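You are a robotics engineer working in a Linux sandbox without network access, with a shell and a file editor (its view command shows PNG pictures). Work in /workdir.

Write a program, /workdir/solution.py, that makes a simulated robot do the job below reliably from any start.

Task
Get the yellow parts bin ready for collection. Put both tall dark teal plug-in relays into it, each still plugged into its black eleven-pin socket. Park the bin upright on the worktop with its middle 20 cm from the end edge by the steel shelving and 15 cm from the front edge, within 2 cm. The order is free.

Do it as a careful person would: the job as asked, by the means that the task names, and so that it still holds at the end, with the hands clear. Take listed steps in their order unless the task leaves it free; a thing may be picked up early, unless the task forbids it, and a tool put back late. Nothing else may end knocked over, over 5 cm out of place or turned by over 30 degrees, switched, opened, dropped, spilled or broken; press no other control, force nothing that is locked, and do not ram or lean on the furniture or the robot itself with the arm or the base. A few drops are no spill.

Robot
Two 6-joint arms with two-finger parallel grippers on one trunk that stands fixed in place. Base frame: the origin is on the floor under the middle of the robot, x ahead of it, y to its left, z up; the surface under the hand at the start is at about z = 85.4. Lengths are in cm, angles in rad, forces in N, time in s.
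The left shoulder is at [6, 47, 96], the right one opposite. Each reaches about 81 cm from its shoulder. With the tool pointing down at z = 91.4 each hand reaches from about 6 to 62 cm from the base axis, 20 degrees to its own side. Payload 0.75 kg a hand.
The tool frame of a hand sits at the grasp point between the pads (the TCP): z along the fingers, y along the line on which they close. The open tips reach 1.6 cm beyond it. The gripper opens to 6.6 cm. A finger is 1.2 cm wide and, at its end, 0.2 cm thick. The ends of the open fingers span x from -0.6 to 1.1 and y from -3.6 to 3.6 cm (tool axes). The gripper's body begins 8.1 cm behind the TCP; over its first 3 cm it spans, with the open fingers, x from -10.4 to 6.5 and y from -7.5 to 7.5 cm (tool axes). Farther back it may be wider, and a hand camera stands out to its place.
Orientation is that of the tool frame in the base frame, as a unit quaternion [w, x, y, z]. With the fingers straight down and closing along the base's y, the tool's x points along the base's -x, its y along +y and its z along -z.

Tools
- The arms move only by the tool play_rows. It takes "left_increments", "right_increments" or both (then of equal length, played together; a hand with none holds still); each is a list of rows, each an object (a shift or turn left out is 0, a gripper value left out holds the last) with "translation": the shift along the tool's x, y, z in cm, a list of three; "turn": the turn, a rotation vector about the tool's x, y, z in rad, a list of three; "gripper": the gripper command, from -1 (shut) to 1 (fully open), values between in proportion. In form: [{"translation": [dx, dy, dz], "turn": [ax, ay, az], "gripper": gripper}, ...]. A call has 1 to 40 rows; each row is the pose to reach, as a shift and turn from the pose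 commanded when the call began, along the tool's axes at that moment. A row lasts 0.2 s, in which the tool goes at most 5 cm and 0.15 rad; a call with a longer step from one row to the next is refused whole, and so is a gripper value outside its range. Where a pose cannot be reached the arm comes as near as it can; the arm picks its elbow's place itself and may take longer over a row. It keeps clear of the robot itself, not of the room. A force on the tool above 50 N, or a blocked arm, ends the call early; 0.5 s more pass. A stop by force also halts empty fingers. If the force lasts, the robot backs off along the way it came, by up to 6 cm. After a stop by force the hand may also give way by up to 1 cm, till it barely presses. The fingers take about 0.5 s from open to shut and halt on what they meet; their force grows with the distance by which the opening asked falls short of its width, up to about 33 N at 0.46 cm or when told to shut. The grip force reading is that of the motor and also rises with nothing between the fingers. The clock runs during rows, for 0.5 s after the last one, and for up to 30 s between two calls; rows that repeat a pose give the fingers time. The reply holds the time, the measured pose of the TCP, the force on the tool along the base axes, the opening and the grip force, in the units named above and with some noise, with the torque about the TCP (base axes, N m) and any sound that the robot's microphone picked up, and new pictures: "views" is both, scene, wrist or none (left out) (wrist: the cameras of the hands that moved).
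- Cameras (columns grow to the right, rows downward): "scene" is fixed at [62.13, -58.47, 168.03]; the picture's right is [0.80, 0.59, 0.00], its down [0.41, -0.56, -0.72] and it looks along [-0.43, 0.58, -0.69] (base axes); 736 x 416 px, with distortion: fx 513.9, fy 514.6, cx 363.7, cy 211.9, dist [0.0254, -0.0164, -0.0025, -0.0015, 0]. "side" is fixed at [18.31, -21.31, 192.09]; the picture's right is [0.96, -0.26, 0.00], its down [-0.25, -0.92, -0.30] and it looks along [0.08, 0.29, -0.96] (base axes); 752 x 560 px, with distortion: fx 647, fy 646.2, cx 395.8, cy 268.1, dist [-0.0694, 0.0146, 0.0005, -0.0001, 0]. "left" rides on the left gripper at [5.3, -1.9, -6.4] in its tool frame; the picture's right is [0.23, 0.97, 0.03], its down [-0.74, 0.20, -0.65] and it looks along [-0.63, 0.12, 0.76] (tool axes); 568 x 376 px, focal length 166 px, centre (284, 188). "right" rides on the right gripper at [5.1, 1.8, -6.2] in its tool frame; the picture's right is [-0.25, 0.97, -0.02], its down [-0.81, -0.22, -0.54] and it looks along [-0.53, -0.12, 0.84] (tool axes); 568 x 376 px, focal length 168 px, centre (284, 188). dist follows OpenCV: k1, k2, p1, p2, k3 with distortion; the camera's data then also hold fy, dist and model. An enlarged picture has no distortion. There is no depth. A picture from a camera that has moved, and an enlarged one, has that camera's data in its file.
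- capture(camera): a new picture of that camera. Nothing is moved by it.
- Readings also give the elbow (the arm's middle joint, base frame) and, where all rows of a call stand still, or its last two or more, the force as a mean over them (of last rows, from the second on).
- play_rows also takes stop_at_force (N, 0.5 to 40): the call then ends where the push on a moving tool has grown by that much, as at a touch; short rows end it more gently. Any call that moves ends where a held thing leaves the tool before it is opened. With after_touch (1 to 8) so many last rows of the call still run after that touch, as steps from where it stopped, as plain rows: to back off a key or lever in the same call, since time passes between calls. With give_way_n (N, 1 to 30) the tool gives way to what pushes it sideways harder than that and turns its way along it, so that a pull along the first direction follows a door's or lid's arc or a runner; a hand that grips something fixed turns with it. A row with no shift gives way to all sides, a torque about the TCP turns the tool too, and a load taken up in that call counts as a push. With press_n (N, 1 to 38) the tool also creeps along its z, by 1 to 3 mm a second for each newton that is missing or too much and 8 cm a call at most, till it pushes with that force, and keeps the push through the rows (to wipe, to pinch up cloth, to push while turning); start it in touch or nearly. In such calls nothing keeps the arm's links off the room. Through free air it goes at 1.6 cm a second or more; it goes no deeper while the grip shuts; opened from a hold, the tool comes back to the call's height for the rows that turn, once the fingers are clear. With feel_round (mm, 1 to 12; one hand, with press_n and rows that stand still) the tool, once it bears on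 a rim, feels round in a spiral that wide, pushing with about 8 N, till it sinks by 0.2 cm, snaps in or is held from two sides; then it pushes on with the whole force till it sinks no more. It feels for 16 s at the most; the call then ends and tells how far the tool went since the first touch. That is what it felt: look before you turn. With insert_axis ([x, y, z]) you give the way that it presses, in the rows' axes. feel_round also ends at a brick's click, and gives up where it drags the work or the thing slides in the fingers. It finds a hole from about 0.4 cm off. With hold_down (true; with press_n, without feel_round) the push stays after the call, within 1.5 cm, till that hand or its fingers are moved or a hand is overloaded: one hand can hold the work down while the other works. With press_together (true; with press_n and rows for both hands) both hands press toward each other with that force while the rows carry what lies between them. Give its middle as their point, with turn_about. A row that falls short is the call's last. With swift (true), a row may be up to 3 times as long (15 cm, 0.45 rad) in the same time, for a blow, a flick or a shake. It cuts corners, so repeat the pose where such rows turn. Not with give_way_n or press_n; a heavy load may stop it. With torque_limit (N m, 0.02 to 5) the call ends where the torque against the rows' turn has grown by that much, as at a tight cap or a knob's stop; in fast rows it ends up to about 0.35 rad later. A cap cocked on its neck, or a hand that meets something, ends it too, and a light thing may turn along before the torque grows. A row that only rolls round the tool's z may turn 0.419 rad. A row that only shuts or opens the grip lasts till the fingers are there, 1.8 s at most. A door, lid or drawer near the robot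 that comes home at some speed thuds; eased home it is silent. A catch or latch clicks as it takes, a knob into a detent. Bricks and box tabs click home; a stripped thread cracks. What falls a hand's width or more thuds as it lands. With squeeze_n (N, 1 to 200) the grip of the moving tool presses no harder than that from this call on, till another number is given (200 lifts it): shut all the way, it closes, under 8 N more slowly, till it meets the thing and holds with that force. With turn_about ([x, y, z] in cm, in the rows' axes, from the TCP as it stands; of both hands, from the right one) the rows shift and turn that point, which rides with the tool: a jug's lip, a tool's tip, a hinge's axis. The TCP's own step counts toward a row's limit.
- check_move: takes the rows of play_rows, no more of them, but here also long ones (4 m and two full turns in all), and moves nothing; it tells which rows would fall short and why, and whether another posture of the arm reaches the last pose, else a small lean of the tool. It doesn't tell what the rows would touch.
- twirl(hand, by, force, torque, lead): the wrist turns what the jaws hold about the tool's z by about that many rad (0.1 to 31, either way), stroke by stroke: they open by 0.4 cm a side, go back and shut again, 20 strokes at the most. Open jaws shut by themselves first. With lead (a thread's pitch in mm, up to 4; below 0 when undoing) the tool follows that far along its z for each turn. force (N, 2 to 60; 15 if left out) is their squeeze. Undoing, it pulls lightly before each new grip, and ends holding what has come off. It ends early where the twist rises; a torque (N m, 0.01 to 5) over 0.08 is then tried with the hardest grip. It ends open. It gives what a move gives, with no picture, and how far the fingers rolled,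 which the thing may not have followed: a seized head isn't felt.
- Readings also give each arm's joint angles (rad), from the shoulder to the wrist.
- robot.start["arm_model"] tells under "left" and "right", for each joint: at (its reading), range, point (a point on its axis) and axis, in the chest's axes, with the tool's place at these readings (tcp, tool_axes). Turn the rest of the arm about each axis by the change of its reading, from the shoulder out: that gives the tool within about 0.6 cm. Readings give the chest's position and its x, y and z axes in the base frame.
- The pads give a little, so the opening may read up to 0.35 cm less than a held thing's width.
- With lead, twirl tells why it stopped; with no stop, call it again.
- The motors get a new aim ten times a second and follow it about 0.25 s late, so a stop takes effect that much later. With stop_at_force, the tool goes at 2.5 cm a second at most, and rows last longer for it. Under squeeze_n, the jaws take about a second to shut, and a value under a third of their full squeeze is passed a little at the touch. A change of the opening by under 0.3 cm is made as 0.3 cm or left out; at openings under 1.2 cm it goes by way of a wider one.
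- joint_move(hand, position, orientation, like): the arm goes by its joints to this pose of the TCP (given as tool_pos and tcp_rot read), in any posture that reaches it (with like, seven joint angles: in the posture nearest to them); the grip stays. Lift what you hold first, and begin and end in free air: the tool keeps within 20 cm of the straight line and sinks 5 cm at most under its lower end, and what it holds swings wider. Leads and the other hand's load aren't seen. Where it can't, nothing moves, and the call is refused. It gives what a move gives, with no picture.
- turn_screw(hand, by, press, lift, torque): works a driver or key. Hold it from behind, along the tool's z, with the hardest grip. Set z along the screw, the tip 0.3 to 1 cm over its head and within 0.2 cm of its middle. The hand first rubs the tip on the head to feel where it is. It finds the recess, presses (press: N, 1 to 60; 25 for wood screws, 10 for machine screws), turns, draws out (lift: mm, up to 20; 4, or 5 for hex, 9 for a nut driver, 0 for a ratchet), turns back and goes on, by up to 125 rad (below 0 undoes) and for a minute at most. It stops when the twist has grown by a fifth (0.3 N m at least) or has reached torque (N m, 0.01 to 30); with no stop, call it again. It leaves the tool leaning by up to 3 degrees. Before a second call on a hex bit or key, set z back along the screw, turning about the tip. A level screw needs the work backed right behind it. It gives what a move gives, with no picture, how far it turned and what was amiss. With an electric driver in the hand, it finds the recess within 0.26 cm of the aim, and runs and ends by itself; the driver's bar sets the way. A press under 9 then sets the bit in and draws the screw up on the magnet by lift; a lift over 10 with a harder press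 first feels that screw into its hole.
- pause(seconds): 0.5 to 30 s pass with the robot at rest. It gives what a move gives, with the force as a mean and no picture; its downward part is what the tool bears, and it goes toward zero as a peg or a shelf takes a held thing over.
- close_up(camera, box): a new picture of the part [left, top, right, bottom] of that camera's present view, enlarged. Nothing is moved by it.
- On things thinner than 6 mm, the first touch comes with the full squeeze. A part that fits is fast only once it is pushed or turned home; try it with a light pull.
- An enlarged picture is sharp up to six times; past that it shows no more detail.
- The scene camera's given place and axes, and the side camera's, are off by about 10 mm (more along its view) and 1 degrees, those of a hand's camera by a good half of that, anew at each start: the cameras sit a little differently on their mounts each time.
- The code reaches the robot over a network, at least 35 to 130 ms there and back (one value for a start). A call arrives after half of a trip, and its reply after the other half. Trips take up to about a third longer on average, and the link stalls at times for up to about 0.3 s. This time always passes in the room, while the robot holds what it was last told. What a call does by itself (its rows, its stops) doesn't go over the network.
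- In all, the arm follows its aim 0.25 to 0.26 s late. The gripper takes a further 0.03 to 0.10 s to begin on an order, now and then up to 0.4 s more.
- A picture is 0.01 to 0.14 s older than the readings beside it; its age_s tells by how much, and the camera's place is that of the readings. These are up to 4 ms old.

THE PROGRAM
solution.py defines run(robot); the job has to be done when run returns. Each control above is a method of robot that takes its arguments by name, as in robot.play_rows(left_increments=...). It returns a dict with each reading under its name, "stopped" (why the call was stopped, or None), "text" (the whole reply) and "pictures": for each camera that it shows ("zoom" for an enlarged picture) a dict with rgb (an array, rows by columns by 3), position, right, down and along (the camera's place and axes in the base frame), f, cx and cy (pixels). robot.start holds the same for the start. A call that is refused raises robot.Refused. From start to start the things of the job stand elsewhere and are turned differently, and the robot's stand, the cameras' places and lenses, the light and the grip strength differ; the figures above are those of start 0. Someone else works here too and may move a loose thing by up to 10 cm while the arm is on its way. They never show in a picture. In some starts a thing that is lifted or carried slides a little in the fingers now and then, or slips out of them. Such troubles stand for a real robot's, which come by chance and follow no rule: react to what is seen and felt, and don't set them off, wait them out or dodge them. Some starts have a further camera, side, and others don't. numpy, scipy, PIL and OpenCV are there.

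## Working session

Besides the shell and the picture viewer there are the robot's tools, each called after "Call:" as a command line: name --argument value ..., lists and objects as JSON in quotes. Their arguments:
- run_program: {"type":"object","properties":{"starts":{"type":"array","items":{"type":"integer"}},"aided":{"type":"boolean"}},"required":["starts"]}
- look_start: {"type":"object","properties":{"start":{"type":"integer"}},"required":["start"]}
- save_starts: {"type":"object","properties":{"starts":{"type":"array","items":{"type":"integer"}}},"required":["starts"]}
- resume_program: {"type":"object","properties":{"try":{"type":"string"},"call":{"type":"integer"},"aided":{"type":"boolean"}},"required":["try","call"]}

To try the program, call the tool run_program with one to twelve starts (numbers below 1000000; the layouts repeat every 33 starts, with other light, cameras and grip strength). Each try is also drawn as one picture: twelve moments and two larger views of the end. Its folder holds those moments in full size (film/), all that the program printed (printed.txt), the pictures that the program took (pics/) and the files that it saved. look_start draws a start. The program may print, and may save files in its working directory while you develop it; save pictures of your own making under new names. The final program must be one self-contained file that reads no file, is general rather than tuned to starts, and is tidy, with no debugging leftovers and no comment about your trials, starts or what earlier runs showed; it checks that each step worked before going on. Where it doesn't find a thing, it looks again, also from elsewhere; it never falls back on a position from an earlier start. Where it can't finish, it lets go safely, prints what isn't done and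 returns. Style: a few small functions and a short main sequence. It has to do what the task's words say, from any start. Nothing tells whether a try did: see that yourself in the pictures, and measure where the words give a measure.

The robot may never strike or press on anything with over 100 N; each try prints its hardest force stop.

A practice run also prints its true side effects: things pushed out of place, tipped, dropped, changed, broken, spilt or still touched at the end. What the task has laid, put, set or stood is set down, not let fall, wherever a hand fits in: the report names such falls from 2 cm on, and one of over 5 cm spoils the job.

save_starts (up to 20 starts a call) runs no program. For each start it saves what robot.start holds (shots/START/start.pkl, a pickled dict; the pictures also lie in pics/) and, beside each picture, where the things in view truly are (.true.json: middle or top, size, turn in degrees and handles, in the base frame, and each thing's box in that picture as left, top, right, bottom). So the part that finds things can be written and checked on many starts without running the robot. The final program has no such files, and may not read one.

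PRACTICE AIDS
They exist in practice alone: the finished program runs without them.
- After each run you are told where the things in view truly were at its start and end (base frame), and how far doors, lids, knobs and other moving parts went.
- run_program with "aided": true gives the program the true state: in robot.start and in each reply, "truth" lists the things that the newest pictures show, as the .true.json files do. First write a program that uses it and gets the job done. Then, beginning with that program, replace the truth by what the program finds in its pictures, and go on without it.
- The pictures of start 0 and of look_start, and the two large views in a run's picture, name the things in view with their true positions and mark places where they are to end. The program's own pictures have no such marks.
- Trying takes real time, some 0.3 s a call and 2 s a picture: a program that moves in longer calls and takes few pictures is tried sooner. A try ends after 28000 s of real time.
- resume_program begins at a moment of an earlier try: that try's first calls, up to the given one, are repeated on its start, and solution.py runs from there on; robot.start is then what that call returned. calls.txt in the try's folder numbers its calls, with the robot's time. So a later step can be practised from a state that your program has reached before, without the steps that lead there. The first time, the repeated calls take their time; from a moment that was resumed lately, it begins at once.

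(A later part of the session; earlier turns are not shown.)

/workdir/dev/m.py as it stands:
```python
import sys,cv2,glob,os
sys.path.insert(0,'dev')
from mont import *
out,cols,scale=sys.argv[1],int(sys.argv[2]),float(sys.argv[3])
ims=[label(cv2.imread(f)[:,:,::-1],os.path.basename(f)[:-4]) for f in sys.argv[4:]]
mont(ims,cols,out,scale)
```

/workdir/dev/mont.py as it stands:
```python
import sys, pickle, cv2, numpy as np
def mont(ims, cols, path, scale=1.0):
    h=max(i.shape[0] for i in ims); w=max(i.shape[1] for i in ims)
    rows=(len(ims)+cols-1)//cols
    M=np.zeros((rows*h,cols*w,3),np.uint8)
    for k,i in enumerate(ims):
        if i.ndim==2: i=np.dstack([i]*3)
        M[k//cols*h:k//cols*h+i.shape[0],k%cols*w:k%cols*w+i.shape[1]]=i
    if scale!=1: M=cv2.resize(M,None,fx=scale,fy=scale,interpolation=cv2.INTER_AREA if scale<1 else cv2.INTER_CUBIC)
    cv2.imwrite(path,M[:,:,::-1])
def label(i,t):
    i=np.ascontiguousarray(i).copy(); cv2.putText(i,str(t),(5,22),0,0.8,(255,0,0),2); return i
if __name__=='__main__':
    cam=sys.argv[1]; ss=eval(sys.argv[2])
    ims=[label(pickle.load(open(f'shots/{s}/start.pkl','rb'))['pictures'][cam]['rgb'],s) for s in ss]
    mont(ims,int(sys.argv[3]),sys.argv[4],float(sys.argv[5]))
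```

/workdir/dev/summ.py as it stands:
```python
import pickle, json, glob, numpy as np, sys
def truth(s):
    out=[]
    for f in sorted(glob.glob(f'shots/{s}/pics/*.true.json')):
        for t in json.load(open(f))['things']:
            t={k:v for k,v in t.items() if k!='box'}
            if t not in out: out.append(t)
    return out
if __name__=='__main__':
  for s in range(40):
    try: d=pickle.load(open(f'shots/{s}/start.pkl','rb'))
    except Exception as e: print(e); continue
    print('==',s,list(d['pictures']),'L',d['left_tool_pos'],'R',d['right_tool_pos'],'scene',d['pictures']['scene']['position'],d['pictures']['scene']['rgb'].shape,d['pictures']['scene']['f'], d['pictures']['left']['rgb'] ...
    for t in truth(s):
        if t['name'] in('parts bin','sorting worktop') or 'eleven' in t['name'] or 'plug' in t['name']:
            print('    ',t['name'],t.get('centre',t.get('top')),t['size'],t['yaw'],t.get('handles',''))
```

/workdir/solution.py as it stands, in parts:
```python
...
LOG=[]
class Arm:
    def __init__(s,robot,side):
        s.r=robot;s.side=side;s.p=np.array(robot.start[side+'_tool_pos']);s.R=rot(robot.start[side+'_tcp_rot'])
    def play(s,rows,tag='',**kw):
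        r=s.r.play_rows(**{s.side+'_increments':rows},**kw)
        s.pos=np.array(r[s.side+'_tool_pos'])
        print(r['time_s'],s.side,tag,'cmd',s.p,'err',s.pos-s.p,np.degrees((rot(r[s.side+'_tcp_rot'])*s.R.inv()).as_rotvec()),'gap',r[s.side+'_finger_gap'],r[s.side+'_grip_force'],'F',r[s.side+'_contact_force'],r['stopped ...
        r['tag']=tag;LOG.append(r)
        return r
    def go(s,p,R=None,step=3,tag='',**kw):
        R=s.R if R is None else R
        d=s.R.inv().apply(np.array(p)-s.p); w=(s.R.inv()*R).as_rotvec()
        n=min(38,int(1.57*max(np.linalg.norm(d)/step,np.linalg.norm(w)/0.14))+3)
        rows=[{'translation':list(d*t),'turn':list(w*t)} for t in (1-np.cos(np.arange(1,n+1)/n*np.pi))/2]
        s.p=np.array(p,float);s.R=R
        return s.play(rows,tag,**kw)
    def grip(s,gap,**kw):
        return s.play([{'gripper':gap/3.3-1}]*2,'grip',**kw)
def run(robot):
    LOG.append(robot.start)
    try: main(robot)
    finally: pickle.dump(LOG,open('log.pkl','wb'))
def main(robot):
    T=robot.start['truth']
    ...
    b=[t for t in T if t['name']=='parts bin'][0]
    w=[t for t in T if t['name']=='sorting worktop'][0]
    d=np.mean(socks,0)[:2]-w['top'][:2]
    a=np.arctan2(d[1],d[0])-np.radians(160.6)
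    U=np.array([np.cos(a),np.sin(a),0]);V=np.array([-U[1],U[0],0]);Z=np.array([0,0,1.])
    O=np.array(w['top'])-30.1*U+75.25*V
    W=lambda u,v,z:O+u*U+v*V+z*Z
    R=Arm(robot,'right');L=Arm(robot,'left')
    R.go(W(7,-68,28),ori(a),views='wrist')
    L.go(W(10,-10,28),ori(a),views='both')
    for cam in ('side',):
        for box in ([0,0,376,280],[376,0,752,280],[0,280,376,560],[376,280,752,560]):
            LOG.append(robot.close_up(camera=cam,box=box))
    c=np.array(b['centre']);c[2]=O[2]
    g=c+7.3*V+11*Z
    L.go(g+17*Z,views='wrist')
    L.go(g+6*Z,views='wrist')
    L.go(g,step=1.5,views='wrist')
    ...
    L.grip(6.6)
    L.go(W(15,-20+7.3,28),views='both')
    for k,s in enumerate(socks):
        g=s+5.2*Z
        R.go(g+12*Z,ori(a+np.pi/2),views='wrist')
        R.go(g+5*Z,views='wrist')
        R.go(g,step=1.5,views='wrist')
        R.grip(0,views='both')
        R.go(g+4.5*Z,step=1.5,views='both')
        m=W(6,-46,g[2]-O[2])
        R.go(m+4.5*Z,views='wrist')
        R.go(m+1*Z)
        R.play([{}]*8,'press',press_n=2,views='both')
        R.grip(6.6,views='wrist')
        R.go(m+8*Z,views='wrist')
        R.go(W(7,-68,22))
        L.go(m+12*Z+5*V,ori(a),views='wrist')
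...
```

View /workdir/dev/a.png

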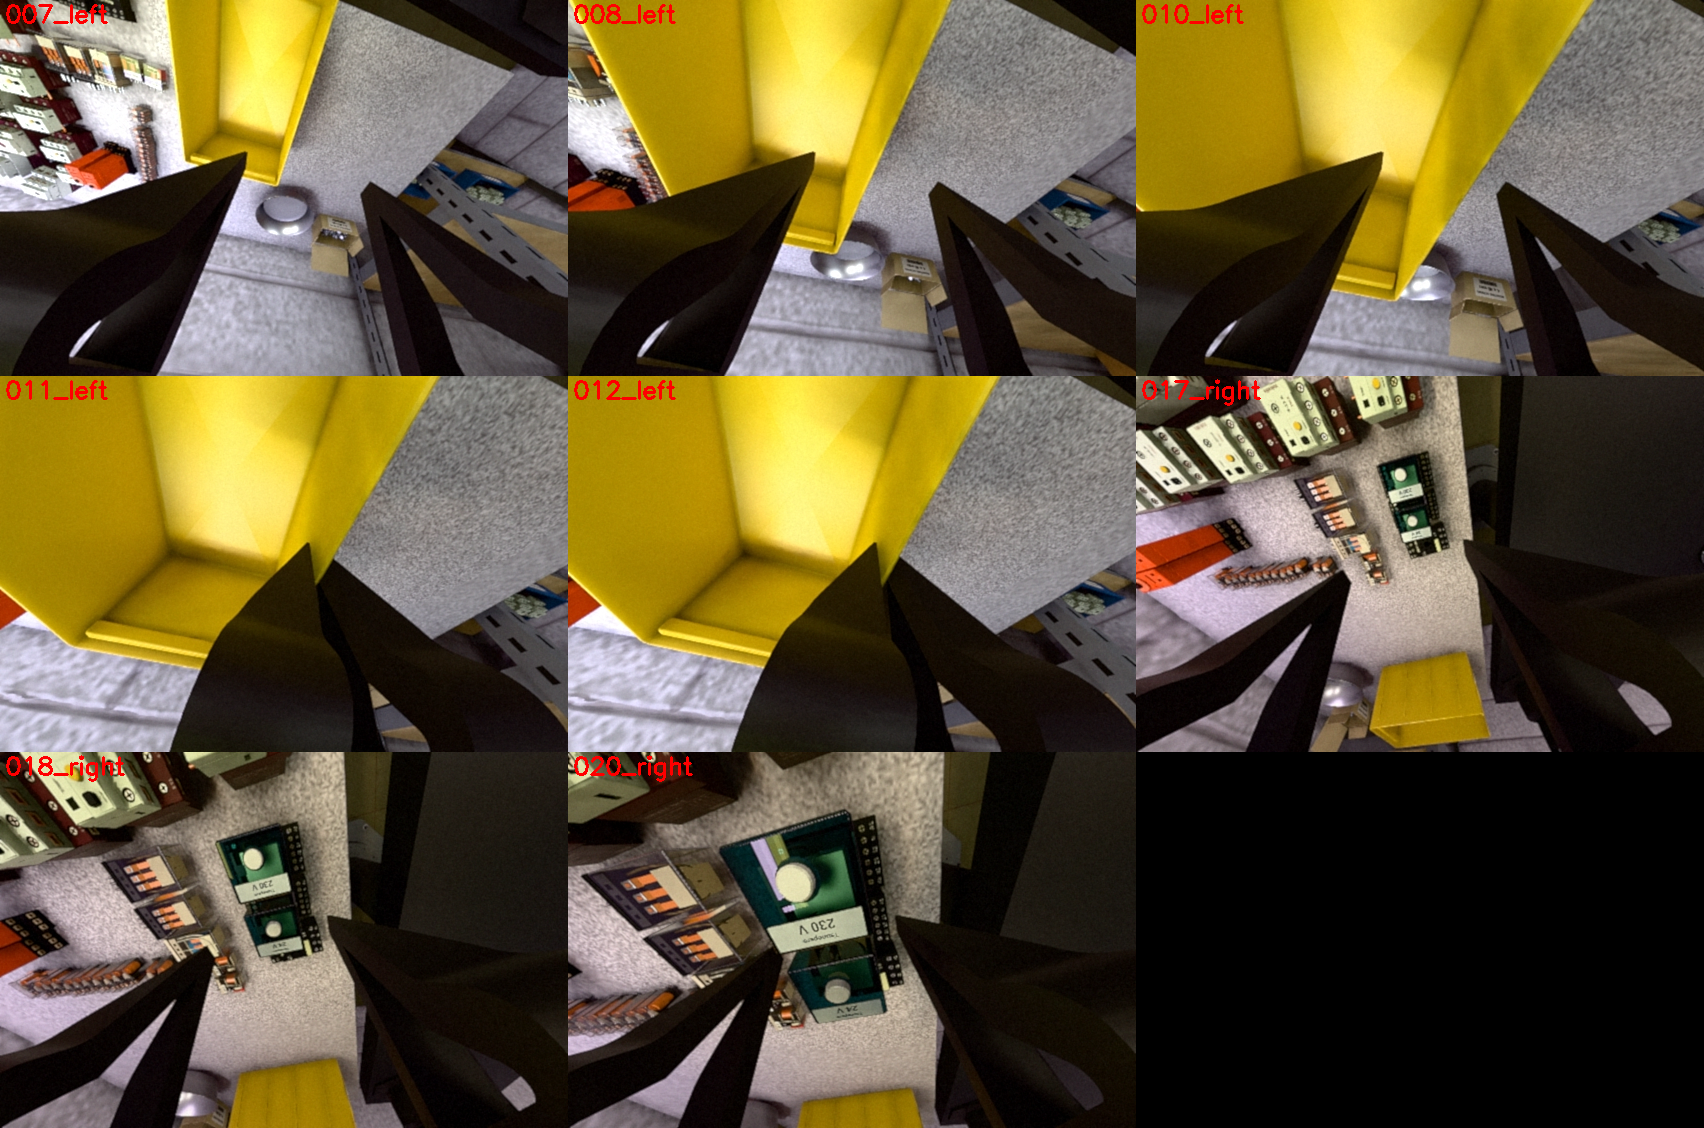

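```bash
cd /workdir && P=runs/005_start0/pics; python3 dev/m.py dev/a.png 3 0.8 $P/02[123]_right.png $P/02[125]_scene.png
```

```text
(no output)
```

View /workdir/dev/a.png

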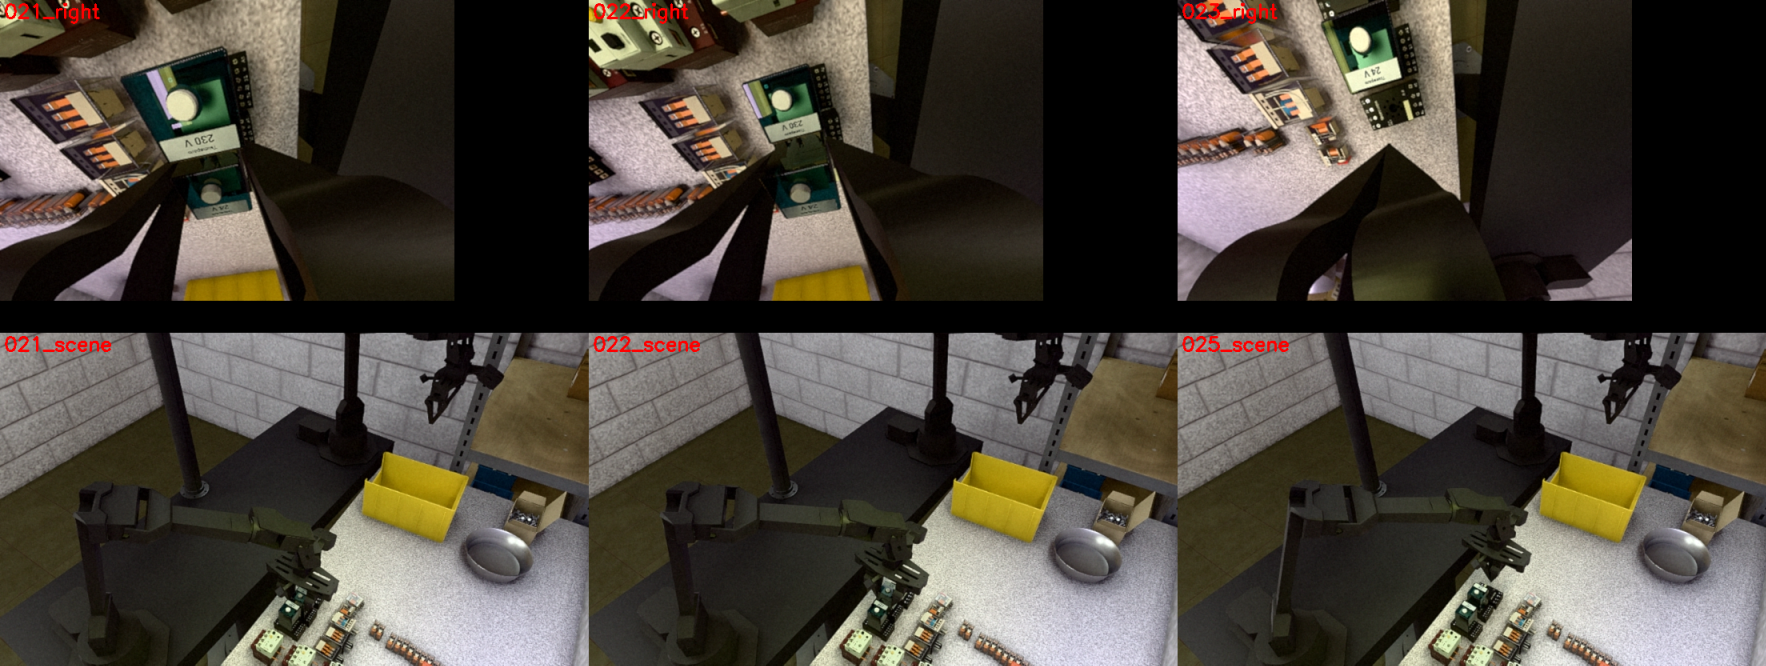

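```bash
cd /workdir && python3 - <<'E'
s=open('solution.py').read()
s=s.replace("        r=s.r.play_rows(**{s.side+'_increments':rows},**kw)\n","        r=s.r.play_rows(**{s.side+'_increments':[dict(x,gripper=s.g) for x in rows]},**kw)\n")
s=s.replace("s.r=robot;s.side=side;","s.g=1;s.r=robot;s.side=side;")
s=s.replace("        return s.play([{'gripper':gap/3.3-1}]*2,'grip',**kw)","        s.g=gap/3.3-1\n        return s.play([{}]*2,'grip',**kw)")
s=s.replace("        r['tag']=tag;LOG.append(r)\n","        r['tag']=tag;LOG.append(r)\n        if r['stopped']: raise Stop\n")
s=s.replace("LOG=[]\n","LOG=[]\nclass Stop(Exception): pass\nF=open('out.txt','w')\ndef print(*a): F.write(' '.join(map(str,a))+'\\n');F.flush()\n")
s=s.replace("    try: main(robot)\n","    try: main(robot)\n    except Stop: LOG.append(robot.capture(camera='side'))\n")
s=s.replace("R.go(g+4.5*Z,step=1.5","R.go(g+6*Z,step=1.5").replace("views='both'","views='wrist'")
open('solution.py','w').write(s)
E
```

```text
(no output)
```

Call:
run_program --starts '[1,7,10,16]' --aided true

```text
start 1: the program ran to its end; ended at 130 s after 59 calls; force stops 0; side effects: none; picture: runs/006_start1/film.png
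truly, at the start (base frame, cm): eleven-pin relay socket middle [28.9, -16.9, 85.8], turned -92.0 degrees; parts bin middle [35.7, 11.1, 90.9], turned -92.0 degrees; eleven-pin relay socket middle [28.7, -21.0, 85.8], turned -92.0 degrees; sorting worktop top [51.0, -27.7, 84.6], turned -92.0 degrees; relay test button middle [28.9, -17.4, 92.9], slid to -0.0 (shut 0.0, open 0.2); relay test button middle [28.7, -21.5, 92.9], slid to -0.0 (shut 0.0, open 0.2); teal plug-in relay middle [28.9, -16.9, 89.2], turned -92.0 degrees; teal plug-in relay middle [28.7, -21.0, 89.2], turned -92.0 degrees; eight-pin relay socket middle [28.6, -11.9, 85.8], turned -89.0 degrees; relay armature middle [36.4, -15.0, 86.2], slid to -0.0 (shut 0.0, open 0.2); miniature relay middle [37.9, -11.2, 85.7], turned -92.0 degrees; miniature relay middle [38.4, -8.0, 85.7], turned -98.0 degrees; eight-pin relay middle [39.0, -15.1, 86.4], turned -92.0 degrees; relay armature middle [36.8, -18.7, 86.2], slid to -0.0 (shut 0.0, open 0.2); eleven-pin relay middle [39.5, -18.7, 86.4], turned -90.0 degrees; overload stop button middle [42.9, -26.0, 91.3], slid to -0.0 (shut 0.0, open 0.2)
truly, at the end (base frame, cm): eleven-pin relay socket middle [41.5, 28.2, 86.2], turned -90.0 degrees; parts bin middle [38.1, 28.2, 90.9], turned -89.0 degrees; eleven-pin relay socket middle [33.8, 28.5, 86.2], turned -89.0 degrees; sorting worktop top [51.0, -27.7, 84.6], turned -92.0 degrees; relay test button middle [33.8, 28.0, 93.3], slid to -0.0 (shut 0.0, open 0.2); overload stop button middle [28.5, -26.7, 91.3], slid to -0.0 (shut 0.0, open 0.2); relay test button middle [41.5, 27.7, 93.3], slid to -0.0 (shut 0.0, open 0.2); overload reset button middle [28.5, -27.7, 91.2], slid to -0.0 (shut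 0.0, open 0.2); teal plug-in relay middle [33.8, 28.5, 89.6], turned -89.0 degrees; overload stop button middle [35.7, -26.2, 91.3], slid to -0.0 (shut 0.0, open 0.2); overload reset button middle [35.8, -27.2, 91.2], slid to -0.0 (shut 0.0, open 0.2); teal plug-in relay middle [41.5, 28.2, 89.6], turned -90.0 degrees; overload relay middle [28.2, -28.3, 87.9], turned -91.0 degrees; overload relay middle [35.5, -27.8, 87.9], turned -89.0 degrees; relay armature middle [36.8, -18.7, 86.2], slid to -0.0 (shut 0.0, open 0.2); eight-pin relay socket middle [28.6, -11.9, 85.8], turned -89.0 degrees
truly, parts that move: relay test button slides from 0 (shut) to 2 (open) mm: -0 at the start, -0 to -0 on the way, -0 at the end; relay armature slides from 0 (shut) to 2 (open) mm: -0 at the start, -0 to -0 on the way, -0 at the end; overload stop button slides from 0 (shut) to 2 (open) mm: -0 at the start, -0 to -0 on the way, -0 at the end; 0.1-30 s delay dial turns from -135 (shut) to 135 (open) degrees: 0 at the start, 0 to 0 on the way, 0 at the end; timer release catch turns from 0 (shut) to 16 (open) degrees: -0 at the start, -0 to -0 on the way, -0 at the end; overload reset button slides from 0 (shut) to 2 (open) mm: -0 at the start, -0 to -0 on the way, -0 at the end

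start 7: the program ran to its end; ended at 125 s after 59 calls; force stops 0; side effects: none; picture: runs/006_start7/film.png
truly, at the start (base frame, cm): eleven-pin relay socket middle [31.4, -22.4, 86.7], turned -87.0 degrees; parts bin middle [40.2, 7.2, 91.8], turned -86.0 degrees; eleven-pin relay socket middle [31.6, -26.5, 86.7], turned -87.0 degrees; sorting worktop top [54.4, -30.9, 85.5], turned -86.0 degrees; relay test button middle [31.5, -22.9, 93.8], slid to -0.0 (shut 0.0, open 0.2); relay test button middle [31.6, -27.0, 93.8], slid to -0.0 (shut 0.0, open 0.2); teal plug-in relay middle [31.4, -22.4, 90.1], turned -87.0 degrees; teal plug-in relay middle [31.6, -26.5, 90.1], turned -87.0 degrees; eight-pin relay socket middle [30.6, -17.4, 86.7], turned -83.0 degrees; miniature relay middle [39.9, -12.6, 86.6], turned -92.0 degrees; relay armature middle [38.7, -19.8, 87.1], slid to -0.0 (shut 0.0, open 0.2); miniature relay middle [39.8, -15.9, 86.6], turned -86.0 degrees; eight-pin relay middle [41.3, -19.6, 87.3], turned -86.0 degrees; relay armature middle [39.5, -23.4, 87.1], slid to -0.0 (shut 0.0, open 0.2); eleven-pin relay middle [42.1, -23.2, 87.3], turned -84.0 degrees; relay armature middle [39.6, -27.2, 87.1], slid to -0.0 (shut 0.0, open 0.2)
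truly, at the end (base frame, cm): eleven-pin relay socket middle [38.5, 23.5, 87.1], turned -84.0 degrees; parts bin middle [35.6, 23.6, 91.8], turned -86.0 degrees; eleven-pin relay socket middle [30.6, 23.0, 87.1], turned -83.0 degrees; relay test button middle [30.6, 22.5, 94.2], slid to -0.0 (shut 0.0, open 0.2); relay test button middle [38.5, 23.0, 94.2], slid to -0.0 (shut 0.0, open 0.2); teal plug-in relay middle [30.6, 23.0, 90.5], turned -83.0 degrees; overload stop button middle [39.1, -31.0, 92.2], slid to -0.0 (shut 0.0, open 0.2); overload reset button middle [39.3, -32.0, 92.1], slid to -0.0 (shut 0.0, open 0.2); teal plug-in relay middle [38.5, 23.5, 90.5], turned -83.0 degrees; overload relay middle [31.9, -33.8, 88.8], turned -86.0 degrees; eight-pin relay socket middle [30.6, -17.4, 86.7], turned -83.0 degrees; overload relay middle [39.1, -32.6, 88.8], turned -83.0 degrees; relay armature middle [39.5, -23.4, 87.1], slid to -0.0 (shut 0.0, open 0.2); relay armature middle [39.6, -27.2, 87.1], slid to -0.0 (shut 0.0, open 0.2); relay armature middle [38.7, -19.8, 87.1], slid to -0.0 (shut 0.0, open 0.2); eleven-pin relay middle [42.1, -23.2, 87.3], turned -84.0 degrees
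truly, parts that move: relay test button slides from 0 (shut) to 2 (open) mm: -0 at the start, -0 to -0 on the way, -0 at the end; relay armature slides from 0 (shut) to 2 (open) mm: -0 at the start, -0 to -0 on the way, -0 at the end; 0.1-30 s delay dial turns from -135 (shut) to 135 (open) degrees: 0 at the start, 0 to 0 on the way, 0 at the end; timer release catch turns from 0 (shut) to 16 (open) degrees: -0 at the start, -0 to -0 on the way, -0 at the end; overload stop button slides from 0 (shut) to 2 (open) mm: -0 at the start, -0 to -0 on the way, -0 at the end; overload reset button slides from 0 (shut) to 2 (open) mm: -0 at the start, -0 to -0 on the way, -0 at the end; 10-180 s delay dial turns from -135 (shut) to 135 (open) degrees: -0 at the start, -0 to -0 on the way, -0 at the end

start 10: the program ran to its end; ended at 128 s after 59 calls; force stops 0; side effects: none; picture: runs/006_start10/film.png
truly, at the start (base frame, cm): eleven-pin relay socket middle [31.8, -17.6, 85.7], turned -92.0 degrees; parts bin middle [40.9, 12.2, 90.7], turned -92.0 degrees; eleven-pin relay socket middle [31.6, -21.7, 85.7], turned -92.0 degrees; sorting worktop top [53.9, -28.3, 84.5], turned -92.0 degrees; relay test button middle [31.8, -18.1, 92.7], slid to -0.0 (shut 0.0, open 0.2); relay test button middle [31.6, -22.2, 92.7], slid to -0.0 (shut 0.0, open 0.2); teal plug-in relay middle [31.8, -17.6, 89.1], turned -92.0 degrees; teal plug-in relay middle [31.6, -21.7, 89.1], turned -92.0 degrees; eight-pin relay socket middle [31.5, -12.6, 85.7], turned -88.0 degrees; relay armature middle [39.8, -8.7, 85.5], slid to -0.0 (shut 0.0, open 0.2); relay armature middle [39.3, -12.1, 85.5], slid to -0.0 (shut 0.0, open 0.2); relay armature middle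 [39.3, -15.7, 86.0], slid to -0.0 (shut 0.0, open 0.2); overload stop button middle [38.7, -26.9, 91.1], slid to -0.0 (shut 0.0, open 0.2); miniature relay middle [41.2, -8.7, 85.5], turned -98.0 degrees; miniature relay middle [40.7, -11.9, 85.5], turned -92.0 degrees; eight-pin relay middle [41.9, -15.8, 86.2], turned -92.0 degrees
truly, at the end (base frame, cm): eleven-pin relay socket middle [44.3, 26.7, 86.1], turned -92.0 degrees; parts bin middle [41.1, 29.3, 90.7], turned -92.0 degrees; eleven-pin relay socket middle [36.0, 27.4, 86.1], turned -92.0 degrees; sorting worktop top [53.9, -28.3, 84.5], turned -92.0 degrees; relay test button middle [36.0, 27.0, 93.1], slid to -0.0 (shut 0.0, open 0.2); overload stop button middle [31.5, -27.4, 91.1], slid to -0.0 (shut 0.0, open 0.2); relay test button middle [44.4, 26.2, 93.1], slid to -0.0 (shut 0.0, open 0.2); overload stop button middle [38.7, -26.9, 91.1], slid to -0.0 (shut 0.0, open 0.2); teal plug-in relay middle [36.0, 27.4, 89.4], turned -92.0 degrees; overload reset button middle [38.7, -27.9, 91.1], slid to -0.0 (shut 0.0, open 0.2); overload relay middle [31.2, -29.0, 87.8], turned -91.0 degrees; teal plug-in relay middle [44.4, 26.7, 89.4], turned -91.0 degrees; eight-pin relay socket middle [31.5, -12.6, 85.7], turned -88.0 degrees; overload relay middle [38.5, -28.5, 87.8], turned -89.0 degrees; relay armature middle [39.7, -19.4, 86.0], slid to -0.0 (shut 0.0, open 0.2); relay armature middle [39.5, -23.1, 86.0], slid to -0.0 (shut 0.0, open 0.2)
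truly, parts that move: relay test button slides from 0 (shut) to 2 (open) mm: -0 at the start, -0 to -0 on the way, -0 at the end; relay armature slides from 0 (shut) to 2 (open) mm: -0 at the start, -0 to -0 on the way, -0 at the end; overload stop button slides from 0 (shut) to 2 (open) mm: -0 at the start, -0 to -0 on the way, -0 at the end; 0.1-30 s delay dial turns from -135 (shut) to 135 (open) degrees: 0 at the start, 0 to 0 on the way, 0 at the end; timer release catch turns from 0 (shut) to 16 (open) degrees: -0 at the start, -0 to -0 on the way, -0 at the end; overload reset button slides from 0 (shut) to 2 (open) mm: -0 at the start, -0 to -0 on the way, -0 at the end

start 16: the program ran to its end; ended at 126 s after 59 calls; force stops 0; side effects: none; picture: runs/006_start16/film.png
truly, at the start (base frame, cm): eleven-pin relay socket middle [29.2, -23.0, 85.7], turned -93.0 degrees; parts bin middle [39.8, 6.2, 90.7], turned -92.0 degrees; eleven-pin relay socket middle [28.9, -27.2, 85.7], turned -93.0 degrees; sorting worktop top [51.2, -34.0, 84.5], turned -92.0 degrees; relay test button middle [29.2, -23.5, 92.7], slid to -0.0 (shut 0.0, open 0.2); relay test button middle [28.9, -27.7, 92.7], slid to -0.0 (shut 0.0, open 0.2); teal plug-in relay middle [29.2, -23.0, 89.0], turned -93.0 degrees; teal plug-in relay middle [28.9, -27.2, 89.0], turned -93.0 degrees; eight-pin relay socket middle [28.9, -18.0, 85.7], turned -89.0 degrees; relay armature middle [36.7, -21.2, 86.0], slid to -0.0 (shut 0.0, open 0.2); miniature relay middle [38.7, -14.2, 85.5], turned -99.0 degrees; miniature relay middle [38.2, -17.4, 85.5], turned -93.0 degrees; eight-pin relay middle [39.3, -21.3, 86.2], turned -93.0 degrees; relay armature middle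 [37.1, -24.9, 86.0], slid to -0.0 (shut 0.0, open 0.2); eleven-pin relay middle [39.7, -24.9, 86.2], turned -90.0 degrees; overload relay middle [28.4, -34.5, 87.8], turned -92.0 degrees
truly, at the end (base frame, cm): eleven-pin relay socket middle [42.2, 21.1, 85.7], turned -95.0 degrees; parts bin middle [46.4, 1.6, 90.7], turned -91.0 degrees; eleven-pin relay socket middle [34.1, 21.7, 85.7], turned -94.0 degrees; sorting worktop top [51.2, -34.0, 84.5], turned -92.0 degrees; relay test button middle [34.1, 21.2, 92.7], slid to -0.0 (shut 0.0, open 0.2); relay test button middle [42.0, 20.7, 92.8], slid to -0.0 (shut 0.0, open 0.2); overload stop button middle [28.7, -32.9, 91.1], slid to -0.0 (shut 0.0, open 0.2); overload reset button middle [28.7, -33.9, 91.1], slid to -0.0 (shut 0.0, open 0.2); teal plug-in relay middle [34.1, 21.7, 89.0], turned -94.0 degrees; overload stop button middle [36.0, -32.4, 91.1], slid to -0.0 (shut 0.0, open 0.2); overload reset button middle [36.0, -33.4, 91.1], slid to -0.0 (shut 0.0, open 0.2); teal plug-in relay middle [42.1, 21.2, 89.1], turned -94.0 degrees; overload relay middle [28.4, -34.5, 87.8], turned -92.0 degrees; eight-pin relay socket middle [28.9, -18.0, 85.7], turned -89.0 degrees; overload relay middle [35.7, -34.0, 87.8], turned -90.0 degrees; relay armature middle [37.1, -24.9, 86.0], slid to -0.0 (shut 0.0, open 0.2)
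truly, parts that move: relay test button slides from 0 (shut) to 2 (open) mm: -0 at the start, -0 to -0 on the way, -0 at the end; relay armature slides from 0 (shut) to 2 (open) mm: -0 at the start, -0 to -0 on the way, -0 at the end; 0.1-30 s delay dial turns from -135 (shut) to 135 (open) degrees: 0 at the start, 0 to 0 on the way, 0 at the end; timer release catch turns from 0 (shut) to 16 (open) degrees: -0 at the start, -0 to -0 on the way, -0 at the end; overload stop button slides from 0 (shut) to 2 (open) mm: -0 at the start, -0 to -0 on the way, -0 at the end; overload reset button slides from 0 (shut) to 2 (open) mm: -0 at the start, -0 to -0 on the way, -0 at the end
```

```bash
cd /workdir && head -32 runs/006_start10/out.txt | sed 's/ None \[\]//; s/  */ /g' | cut -c1-150; for s in 1 7 10 16; do echo $s; grep -o 'gap [0-9.]* [0-9.]*' runs/006_start$s/out.txt | awk '$2<5{printf "%s/%s ",$2,$3}'; echo; done; cp solution.py dev/aided0.py
```

```text
2.4 right cmd [ 31.05 -20.29 112.5 ] err [ 0.21 0.21 -0.59] [-0.67 0.93 0.17] gap 6.61 0.1 F [13.4, 14.8, 10.7]
6.4 left cmd [ 35.96 37.58 112.5 ] err [ 0.34 -0.07 -0.38] [-0.1 0.92 0.4 ] gap 6.61 0.2 F [13.8, -4.5, 9.5]
9.6 left cmd [ 41.14 19.5 112.5 ] err [-0.17 0.14 0.32] [-0.57 -0.11 0.05] gap 6.61 0.1 F [-18.9, 15.0, -16.8]
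11.8 left cmd [ 41.14 19.5 101.5 ] err [ 0.14 -0.1 -0.98] [0.48 1.37 0.17] gap 6.61 0.0 F [17.6, -13.7, 3.8]
14.3 left cmd [41.14 19.5 95.5 ] err [0.04 0.02 0.3 ] [-0.46 0.01 0.17] gap 6.57 0.1 F [6.1, -4.4, 5.6]
15.6 left grip cmd [41.14 19.5 95.5 ] err [0.04 0.03 0.3 ] [-0.46 0.01 0.17] gap 0.0 25.7 F [0.1, 0.7, 0.8]
16.8 left cmd [41.14 19.5 97. ] err [-0.13 0.15 -0.54] [0.24 0.91 0.17] gap 0.0 25.6 F [-7.2, 5.5, -7.0]
21.0 left cmd [40.87 34.71 97. ] err [ 0. -0.35 -0.56] [-0.32 1.27 0.05] gap 0.0 25.5 F [14.4, -7.2, 2.0]
22.2 left cmd [40.87 34.71 95.5 ] err [ 0. -0.29 0.03] [-0.68 0.47 0.05] gap 0.0 25.8 F [8.0, -4.4, 5.3]
24.4 left grip cmd [40.87 34.71 95.5 ] err [ 0.01 -0.41 0.04] [-0.68 0.35 -0.06] gap 6.57 0.0 F [2.1, -1.7, 2.3]
27.1 left cmd [ 40.87 34.71 112.5 ] err [-0.09 0.14 -0.36] [-0.68 0.47 -0.06] gap 6.57 0.0 F [-10.1, 3.4, -11.3]
31.7 right cmd [ 31.8 -17.6 102.9] err [-0.06 -0.06 0.67] [ 1.05 -0.42 -0.22] gap 6.61 0.1 F [-1.4, -2.0, 2.8]
33.5 right cmd [ 31.8 -17.6 95.9] err [0.02 0.1 0.74] [ 0.88 -0.42 -0.06] gap 6.61 0.0 F [2.1, 0.9, 7.0]
35.7 right cmd [ 31.8 -17.6 90.9] err [0.1 0.19 0.8 ] [ 0.88 -0.42 -0.06] gap 6.61 0.0 F [1.6, 1.8, 5.7]
37.3 right grip cmd [ 31.8 -17.6 90.9] err [0.11 0.13 0.63] [ 0.97 -0.34 -0.06] gap 3.38 33.0 F [-3.7, -3.2, 2.6]
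39.6 right cmd [ 31.8 -17.6 96.9] err [-0.21 -0.17 -1.36] [-1.19 1.56 -0.06] gap 3.38 32.0 F [0.1, 1.4, -11.0]
42.8 right cmd [30.78 1.73 95.4 ] err [ 0.09 -0.23 0.15] [ 0. 0.16 -0.06] gap 3.38 32.6 F [-13.5, -27.3, -8.5]
44.2 right cmd [30.78 1.73 91.9 ] err [ 0.03 -0.01 0.59] [ 0.4 -0.09 -0.06] gap 3.38 33.2 F [2.8, 4.5, 5.4]
46.4 right press cmd [30.78 1.73 91.9 ] err [ 0.05 0.06 -0.45] [ 0.56 -0.25 -0.06] gap 3.38 32.4 F [3.5, 6.3, 9.8]
47.9 right grip cmd [30.78 1.73 91.9 ] err [ 0.01 0.02 -0.43] [ 0.4 -0.09 -0.06] gap 6.57 0.0 F [-1.2, -4.5, -0.9]
49.7 right cmd [30.78 1.73 98.9 ] err [-0.04 -0.03 -0.95] [ 0.16 -0. -0.06] gap 6.57 0.1 F [-13.9, -26.8, -8.8]
53.3 right cmd [ 31.05 -20.29 106.5 ] err [ 0.27 0.17 -1.95] [-0.4 0.57 -0.06] gap 6.57 0.0 F [11.6, 12.5, 3.8]
57.7 left cmd [ 30.94 6.73 102.9 ] err [0.07 0.27 0.36] [-0.35 -0.22 -0.06] gap 6.57 0.1 F [-10.7, 19.1, -8.2]
59.6 left cmd [30.78 1.73 95.9 ] err [-0.06 0.38 0.42] [ 0.11 -0. 0.05] gap 6.57 0.1 F [-11.0, 20.2, -3.6]
61.8 left cmd [30.78 1.73 90.9 ] err [ 0.12 -0.05 0.76] [-0.69 -0.33 0.05] gap 6.57 0.2 F [2.0, -3.6, 6.5]
63.5 left grip cmd [30.78 1.73 90.9 ] err [0.12 0. 0.7 ] [-0.58 -0.33 0.05] gap 3.38 32.4 F [-1.0, 0.4, 6.5]
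66.3 left cmd [ 31.04 9.72 105.9 ] err [ 0.06 -0.08 -1.87] [2.09 1.46 0.05] gap 3.38 32.8 F [-0.7, -1.7, -11.0]
69.7 left cmd [ 44.13 27.3 105.9 ] err [-0.03 0.1 -0.59] [0.13 0.91 0.05] gap 3.38 33.2 F [-12.2, 5.9, -10.7]
72.0 left cmd [44.13 27.3 92.6 ] err [0.16 0.09 0.61] [-0.47 -0.45 0.05] gap 3.38 32.5 F [1.8, 0.2, 5.4]
74.2 left press cmd [44.13 27.3 92.6 ] err [0.15 0.08 0.16] [-0.46 -0.34 0.05] gap 3.38 32.8 F [-1.5, 1.2, 4.2]
75.8 left grip cmd [44.13 27.3 92.6 ] err [0.24 0.14 0.16] [-0.58 -0.45 0.05] gap 5.21 0.0 F [4.6, -3.1, 1.3]
78.4 left cmd [ 44.13 27.3 107.6 ] err [ 0.22 0.06 -1.43] [ 0.14 1.6 -0.06] gap 5.21 0.0 F [-3.4, 0.4, -8.8]
1
0.28/33.1 0.28/32.8 0.24/32.9 0.28/32.6 3.39/33.4 3.39/33.3 3.39/32.5 3.39/33.0 3.39/32.8 3.39/33.0 3.39/33.4 3.39/33.0 3.39/33.1 3.39/33.3 3.39/32.8 3.39/32.9 3.39/33.2 3.39/32.7 3.39/33.1 3.39/33.1 3.39/32.8 3.39/33.5 3.39/32.7 3.39/32.6 
7
0.28/23.0 0.28/23.7 0.28/22.7 0.28/22.9 3.39/22.7 3.39/23.2 3.39/23.2 3.39/23.2 3.39/23.2 3.39/22.8 3.39/23.2 3.39/22.3 3.39/22.8 3.39/23.0 3.42/22.8 3.42/23.0 3.42/22.2 3.39/23.1 3.39/23.0 3.39/23.4 3.39/23.1 3.39/23.2 3.39/22.9 3.39/22.6 
10
0.0/25.7 0.0/25.6 0.0/25.5 0.0/25.8 3.38/33.0 3.38/32.0 3.38/32.6 3.38/33.2 3.38/32.4 3.38/32.4 3.38/32.8 3.38/33.2 3.38/32.5 3.38/32.8 3.38/32.7 3.38/33.2 3.38/33.0 3.38/33.0 3.38/33.0 3.38/33.3 3.38/33.5 3.38/32.6 3.38/33.1 3.38/32.9 
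16
0.0/26.1 0.0/25.3 0.0/26.0 0.0/26.4 3.38/33.0 3.38/32.1 3.38/32.9 3.38/33.1 3.38/32.8 3.38/32.6 3.38/32.6 3.38/32.7 3.38/32.7 3.38/33.1 3.38/32.7 3.38/33.2 3.38/32.6 3.38/33.2 3.38/32.7 3.36/33.1 3.36/32.5 3.36/32.9 3.36/33.1 3.36/33.0 
```

```bash
cd /workdir && cat > dev/tr.py <<'E'
import pickle,sys
for d in sys.argv[1:]:
    L=pickle.load(open(d+'/log.pkl','rb')); last=None
    print(d)
    for r in L:
        cur=[(t['name'][:5],t['centre'],t['yaw'],t.get('tilt')) for t in r.get('truth',[]) if t['name'] in('parts bin','eleven-pin relay socket')]
        if last is not None and cur!=last: print(' ',r.get('time_s'),r.get('tag'),'L',r.get('left_tool_pos'),'R',r.get('right_tool_pos'),[c for c in cur if c not in last])
        last=cur
E
python3 dev/tr.py runs/006_start10 | head -22;  python3 dev/tr.py runs/006_start16 | head -3; python3 dev/tr.py runs/006_start7 | head -16;  python3 dev/tr.py runs/005_start0 | head -10
```

```text
runs/006_start10
  11.8  L [41.28, 19.4, 100.52] R [31.26, -20.1, 111.91] [('parts', [40.8, 18.5, 90.8], -91.0, 0)]
  14.3  L [41.18, 19.52, 95.8] R [31.26, -20.1, 111.91] [('parts', [40.8, 22.1, 90.8], -91.0, 0)]
  21.0  L [40.87, 34.36, 96.44] R [31.26, -20.1, 111.91] [('parts', [40.9, 28.1, 90.8], -89.0, 0)]
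  22.2  L [40.87, 34.42, 95.53] R [31.26, -20.1, 111.91] [('parts', [40.9, 28.6, 90.8], -90.0, 0)]
  24.4 grip L [40.88, 34.3, 95.54] R [31.26, -20.1, 111.91] [('parts', [40.8, 31.9, 90.8], -90.0, 0)]
  27.1  L [40.78, 34.85, 112.14] R [31.26, -20.1, 111.91] [('parts', [40.8, 32.1, 90.8], -90.0, 0)]
  39.6  L [40.78, 34.85, 112.16] R [31.59, -17.77, 95.54] [('eleve', [31.3, -18.1, 89.7], -92.0, 2), ('eleve', [31.6, -21.9, 85.7], -92.0, 0)]
  42.8  L [40.78, 34.86, 112.16] R [30.87, 1.5, 95.55] [('eleve', [30.8, 1.4, 89.8], -92.0, 1)]
  44.2  L [40.78, 34.86, 112.16] R [30.81, 1.72, 92.49] [('eleve', [30.8, 1.6, 86.7], -92.0, 0)]
  46.4 press L [40.78, 34.86, 112.16] R [30.83, 1.79, 91.45] [('eleve', [30.8, 1.7, 85.7], -92.0, 0)]
  47.9 grip L [40.78, 34.86, 112.16] R [30.79, 1.75, 91.47] [('eleve', [30.8, 1.6, 85.7], -92.0, 0)]
  63.5 grip L [30.9, 1.73, 91.6] R [31.32, -20.13, 104.55] [('eleve', [30.8, 1.7, 85.7], -92.0, 0)]
  66.3  L [31.1, 9.64, 104.03] R [31.32, -20.13, 104.55] [('eleve', [30.7, 9.9, 98.1], -93.0, 3)]
  69.7  L [44.1, 27.4, 105.31] R [31.32, -20.13, 104.54] [('eleve', [43.9, 27.3, 99.4], -92.0, 1)]
  72.0  L [44.29, 27.39, 93.21] R [31.32, -20.13, 104.55] [('eleve', [44.3, 27.3, 87.3], -92.0, 1), ('parts', [41.1, 30.6, 90.8], -93.0, 0)]
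  74.2 press L [44.28, 27.38, 92.76] R [31.32, -20.13, 104.55] [('eleve', [44.3, 27.3, 86.9], -92.0, 1), ('parts', [41.1, 30.6, 90.7], -93.0, 0)]
  75.8 grip L [44.37, 27.44, 92.76] R [31.32, -20.13, 104.55] [('eleve', [44.3, 26.7, 86.1], -92.0, 0), ('parts', [41.1, 29.3, 90.7], -92.0, 0)]
  86.7 grip L [44.36, 27.37, 106.18] R [31.55, -21.48, 90.09] [('eleve', [31.5, -21.9, 85.7], -92.0, 0)]
  89.1  L [44.36, 27.37, 106.18] R [31.23, -21.89, 94.3] [('eleve', [31.0, -22.4, 89.9], -92.0, 2)]
  92.7  L [44.36, 27.37, 106.19] R [30.73, 1.52, 94.13] [('eleve', [30.7, 1.1, 89.8], -91.0, 1)]
  94.1  L [44.36, 27.37, 106.19] R [30.73, 1.87, 91.28] [('eleve', [30.7, 1.4, 87.0], -92.0, 0)]
runs/006_start16
  11.2  L [40.19, 13.41, 100.2] R [28.62, -25.77, 112.19] [('parts', [44.5, 2.4, 90.7], -92.0, 0)]
  13.6  L [40.24, 13.57, 96.91] R [28.62, -25.78, 112.19] [('parts', [45.4, 1.5, 90.7], -92.0, 0)]
runs/006_start7
  15.2 grip L [39.78, 14.48, 95.97] R [31.16, -24.99, 113.04] [('parts', [40.2, 7.8, 91.8], -86.0, 0)]
  16.4  L [39.61, 14.64, 96.76] R [31.16, -24.99, 113.04] [('parts', [40.0, 8.2, 92.2], -86.0, 3)]
  20.9  L [35.31, 30.5, 97.23] R [31.16, -24.99, 113.04] [('parts', [35.6, 23.7, 92.7], -86.0, 2)]
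  22.1  L [35.28, 30.51, 96.2] R [31.16, -24.99, 113.04] [('parts', [35.6, 23.6, 91.9], -86.0, 0)]
  23.4 grip L [35.31, 30.49, 96.16] R [31.16, -24.99, 113.04] [('parts', [35.6, 23.6, 91.8], -86.0, 0)]
  36.3 grip L [35.14, 30.73, 113.51] R [31.54, -22.18, 92.56] [('eleve', [31.3, -22.4, 86.7], -87.0, 0)]
  38.6  L [35.14, 30.73, 113.51] R [31.18, -22.56, 96.76] [('eleve', [30.7, -22.8, 91.0], -87.0, 2), ('eleve', [31.6, -26.6, 86.7], -87.0, 0)]
  41.8  L [35.15, 30.74, 113.51] R [28.48, -3.51, 96.43] [('eleve', [28.0, -3.7, 90.6], -86.0, 1)]
  43.1  L [35.15, 30.74, 113.51] R [28.65, -3.13, 93.49] [('eleve', [28.2, -3.3, 87.7], -87.0, 1)]
  45.3 press L [35.15, 30.74, 113.51] R [28.67, -3.04, 92.52] [('eleve', [28.2, -3.2, 86.7], -87.0, 0)]
  46.4 grip L [35.15, 30.74, 113.51] R [28.59, -3.1, 92.29] [('eleve', [28.3, -3.2, 86.7], -87.0, 0)]
  61.8 grip L [28.54, -3.2, 91.72] R [31.14, -24.93, 105.88] [('eleve', [28.2, -2.3, 86.7], -86.0, 0)]
  64.6  L [27.98, 4.44, 105.04] R [31.14, -24.93, 105.88] [('eleve', [27.4, 5.4, 100.1], -87.0, 2)]
  67.9  L [39.48, 23.41, 105.88] R [31.14, -24.93, 105.88] [('eleve', [38.6, 23.7, 100.9], -87.0, 2)]
  70.3  L [39.34, 23.49, 94.05] R [31.14, -24.93, 105.88] [('eleve', [38.6, 23.7, 89.0], -85.0, 3)]
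runs/005_start0
  17.3 grip L [35.31, 16.65, 96.92] R [31.88, -20.12, 113.31] [('parts', [35.9, 9.2, 91.7], -86.0, 0)]
  18.4  L [35.19, 16.79, 97.54] R [31.88, -20.12, 113.31] [('parts', [35.8, 9.6, 91.9], -85.0, 2)]
  23.4  L [36.92, 35.39, 97.44] R [31.88, -20.12, 113.32] [('parts', [37.8, 27.8, 91.8], -83.0, 1)]
  26.0 grip L [36.94, 35.52, 96.81] R [31.88, -20.11, 113.31] [('parts', [37.8, 27.8, 91.7], -83.0, 0)]
  38.8 grip L [36.71, 35.8, 113.34] R [32.52, -17.19, 92.02] [('eleve', [32.7, -17.2, 86.6], -86.0, 0)]
  40.8  L [36.71, 35.8, 113.34] R [32.29, -17.54, 94.52] [('eleve', [32.1, -17.8, 88.5], -85.0, 7), ('eleve', [32.6, -21.5, 86.6], -87.0, 0)]
  43.0  L [36.71, 35.79, 113.34] R [31.46, -10.01, 96.12] [('eleve', [31.8, -16.5, 86.6], -84.0, 0), ('eleve', [32.5, -21.7, 86.6], -88.0, 0)]
```

```bash
cd /workdir && cat > dev/g1.py <<'E'
import sys; sys.path.insert(0,'dev')
from summ import *
from mont import *
from scipy.optimize import least_squares
from scipy.spatial.transform import Rotation as Rot
np.set_printoptions(precision=2,suppress=True,linewidth=200)
L=pickle.load(open('runs/003_start0/log.pkl','rb'))
def rays(p,uv):
    d=np.c_[(uv[:,0]+.5-p['cx'])/p['f'],(uv[:,1]+.5-p['cy'])/p['f'],np.ones(len(uv))]@np.array([p['right'],p['down'],p['along']])
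    return d/np.linalg.norm(d,axis=1)[:,None]
def proj(p,X):
    d=(X-p['position'])@np.array([p['right'],p['down'],p['along']]).T
    return d[:,:2]/d[:,2:]*p['f']+[p['cx']-.5,p['cy']-.5]
def miss(o,d,lo,hi):
    lo,hi=np.array(lo),np.array(hi);h=(hi-lo)/2;a=abs(d)
    i,j=[1,2,0],[2,0,1]
    return ((abs(np.cross(o-(lo+hi)/2,d))-h[i]*a[:,j]-h[j]*a[:,i])/np.hypot(a[:,i],a[:,j])).max(1)
P=[L[1]['pictures']['zoom'],L[3]['pictures']['zoom']]
C=[]
for p in P:
    im=p['rgb'].astype(float);y=np.minimum(im[...,0],im[...,1])-im[...,2]
    c=max(cv2.findContours((y>55).astype(np.uint8),0,1)[0],key=cv2.contourArea)[:,0];C.append(c)
def boxes(s):
    a,b,h,hf,b0,a0,a1=s
    return [([-a0,-b0,0],[a1,b0,hf]),([-a,b-.3,hf],[a,b,h]),([-a,-b,hf],[a,-b+.3,h]),([a-.3,-b,hf],[a,b,h])]
def res(x):
    out=[]
    for k,(p,c) in enumerate(zip(P,C)):
        R=Rot.from_rotvec(x[6*k+3:6*k+6])*Rot.from_euler('z',3.1,degrees=True);t=np.array([35.7,9.4,85.4])+x[6*k:6*k+3]
        out.append(np.min([miss(R.inv().apply(p['position']-t),R.inv().apply(rays(p,c)),*b) for b in boxes(x[12:])],0)/.05)
        out+=[x[6*k+3:6*k+6]/.01,x[6*k:6*k+3]/1.5]
    out.append([(x[12]-11.75)/.02]*20)
    return np.concatenate(out)
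r=least_squares(res,np.r_[np.zeros(12),11.75,7.5,12.5,7.3,7.3,11.7,11.7],loss='soft_l1');print(r.x,np.median(abs(r.fun)))
ims=[]
for k,(p,c) in enumerate(zip(P,C)):
    x=r.x;R=Rot.from_rotvec(x[6*k+3:6*k+6])*Rot.from_euler('z',3.1,degrees=True);t=np.array([35.7,9.4,85.4])+x[6*k:6*k+3]
    im=p['rgb'].copy()
    for lo,hi in boxes(x[12:]):
        V=np.array([[(lo,hi)[(n>>i)&1][i] for i in range(3)] for n in range(8)]);uv=proj(p,R.apply(V)+t)
        for n in range(8):
            for i in range(3):
                if not n>>i&1: cv2.line(im,tuple(uv[n].round().astype(int)),tuple(uv[n|1<<i].round().astype(int)),(255,0,0),1)
    ims.append(im)
mont(ims,2,'dev/a.png')
E
python3 dev/g1.py
```

```text
[ 1.72  0.53 -0.61  0.01  0.03  0.04  0.02 -0.19 -1.08  0.    0.01  0.01 11.75  7.34 12.06  6.54  7.45 11.38 11.31] 0.415383461215888
```

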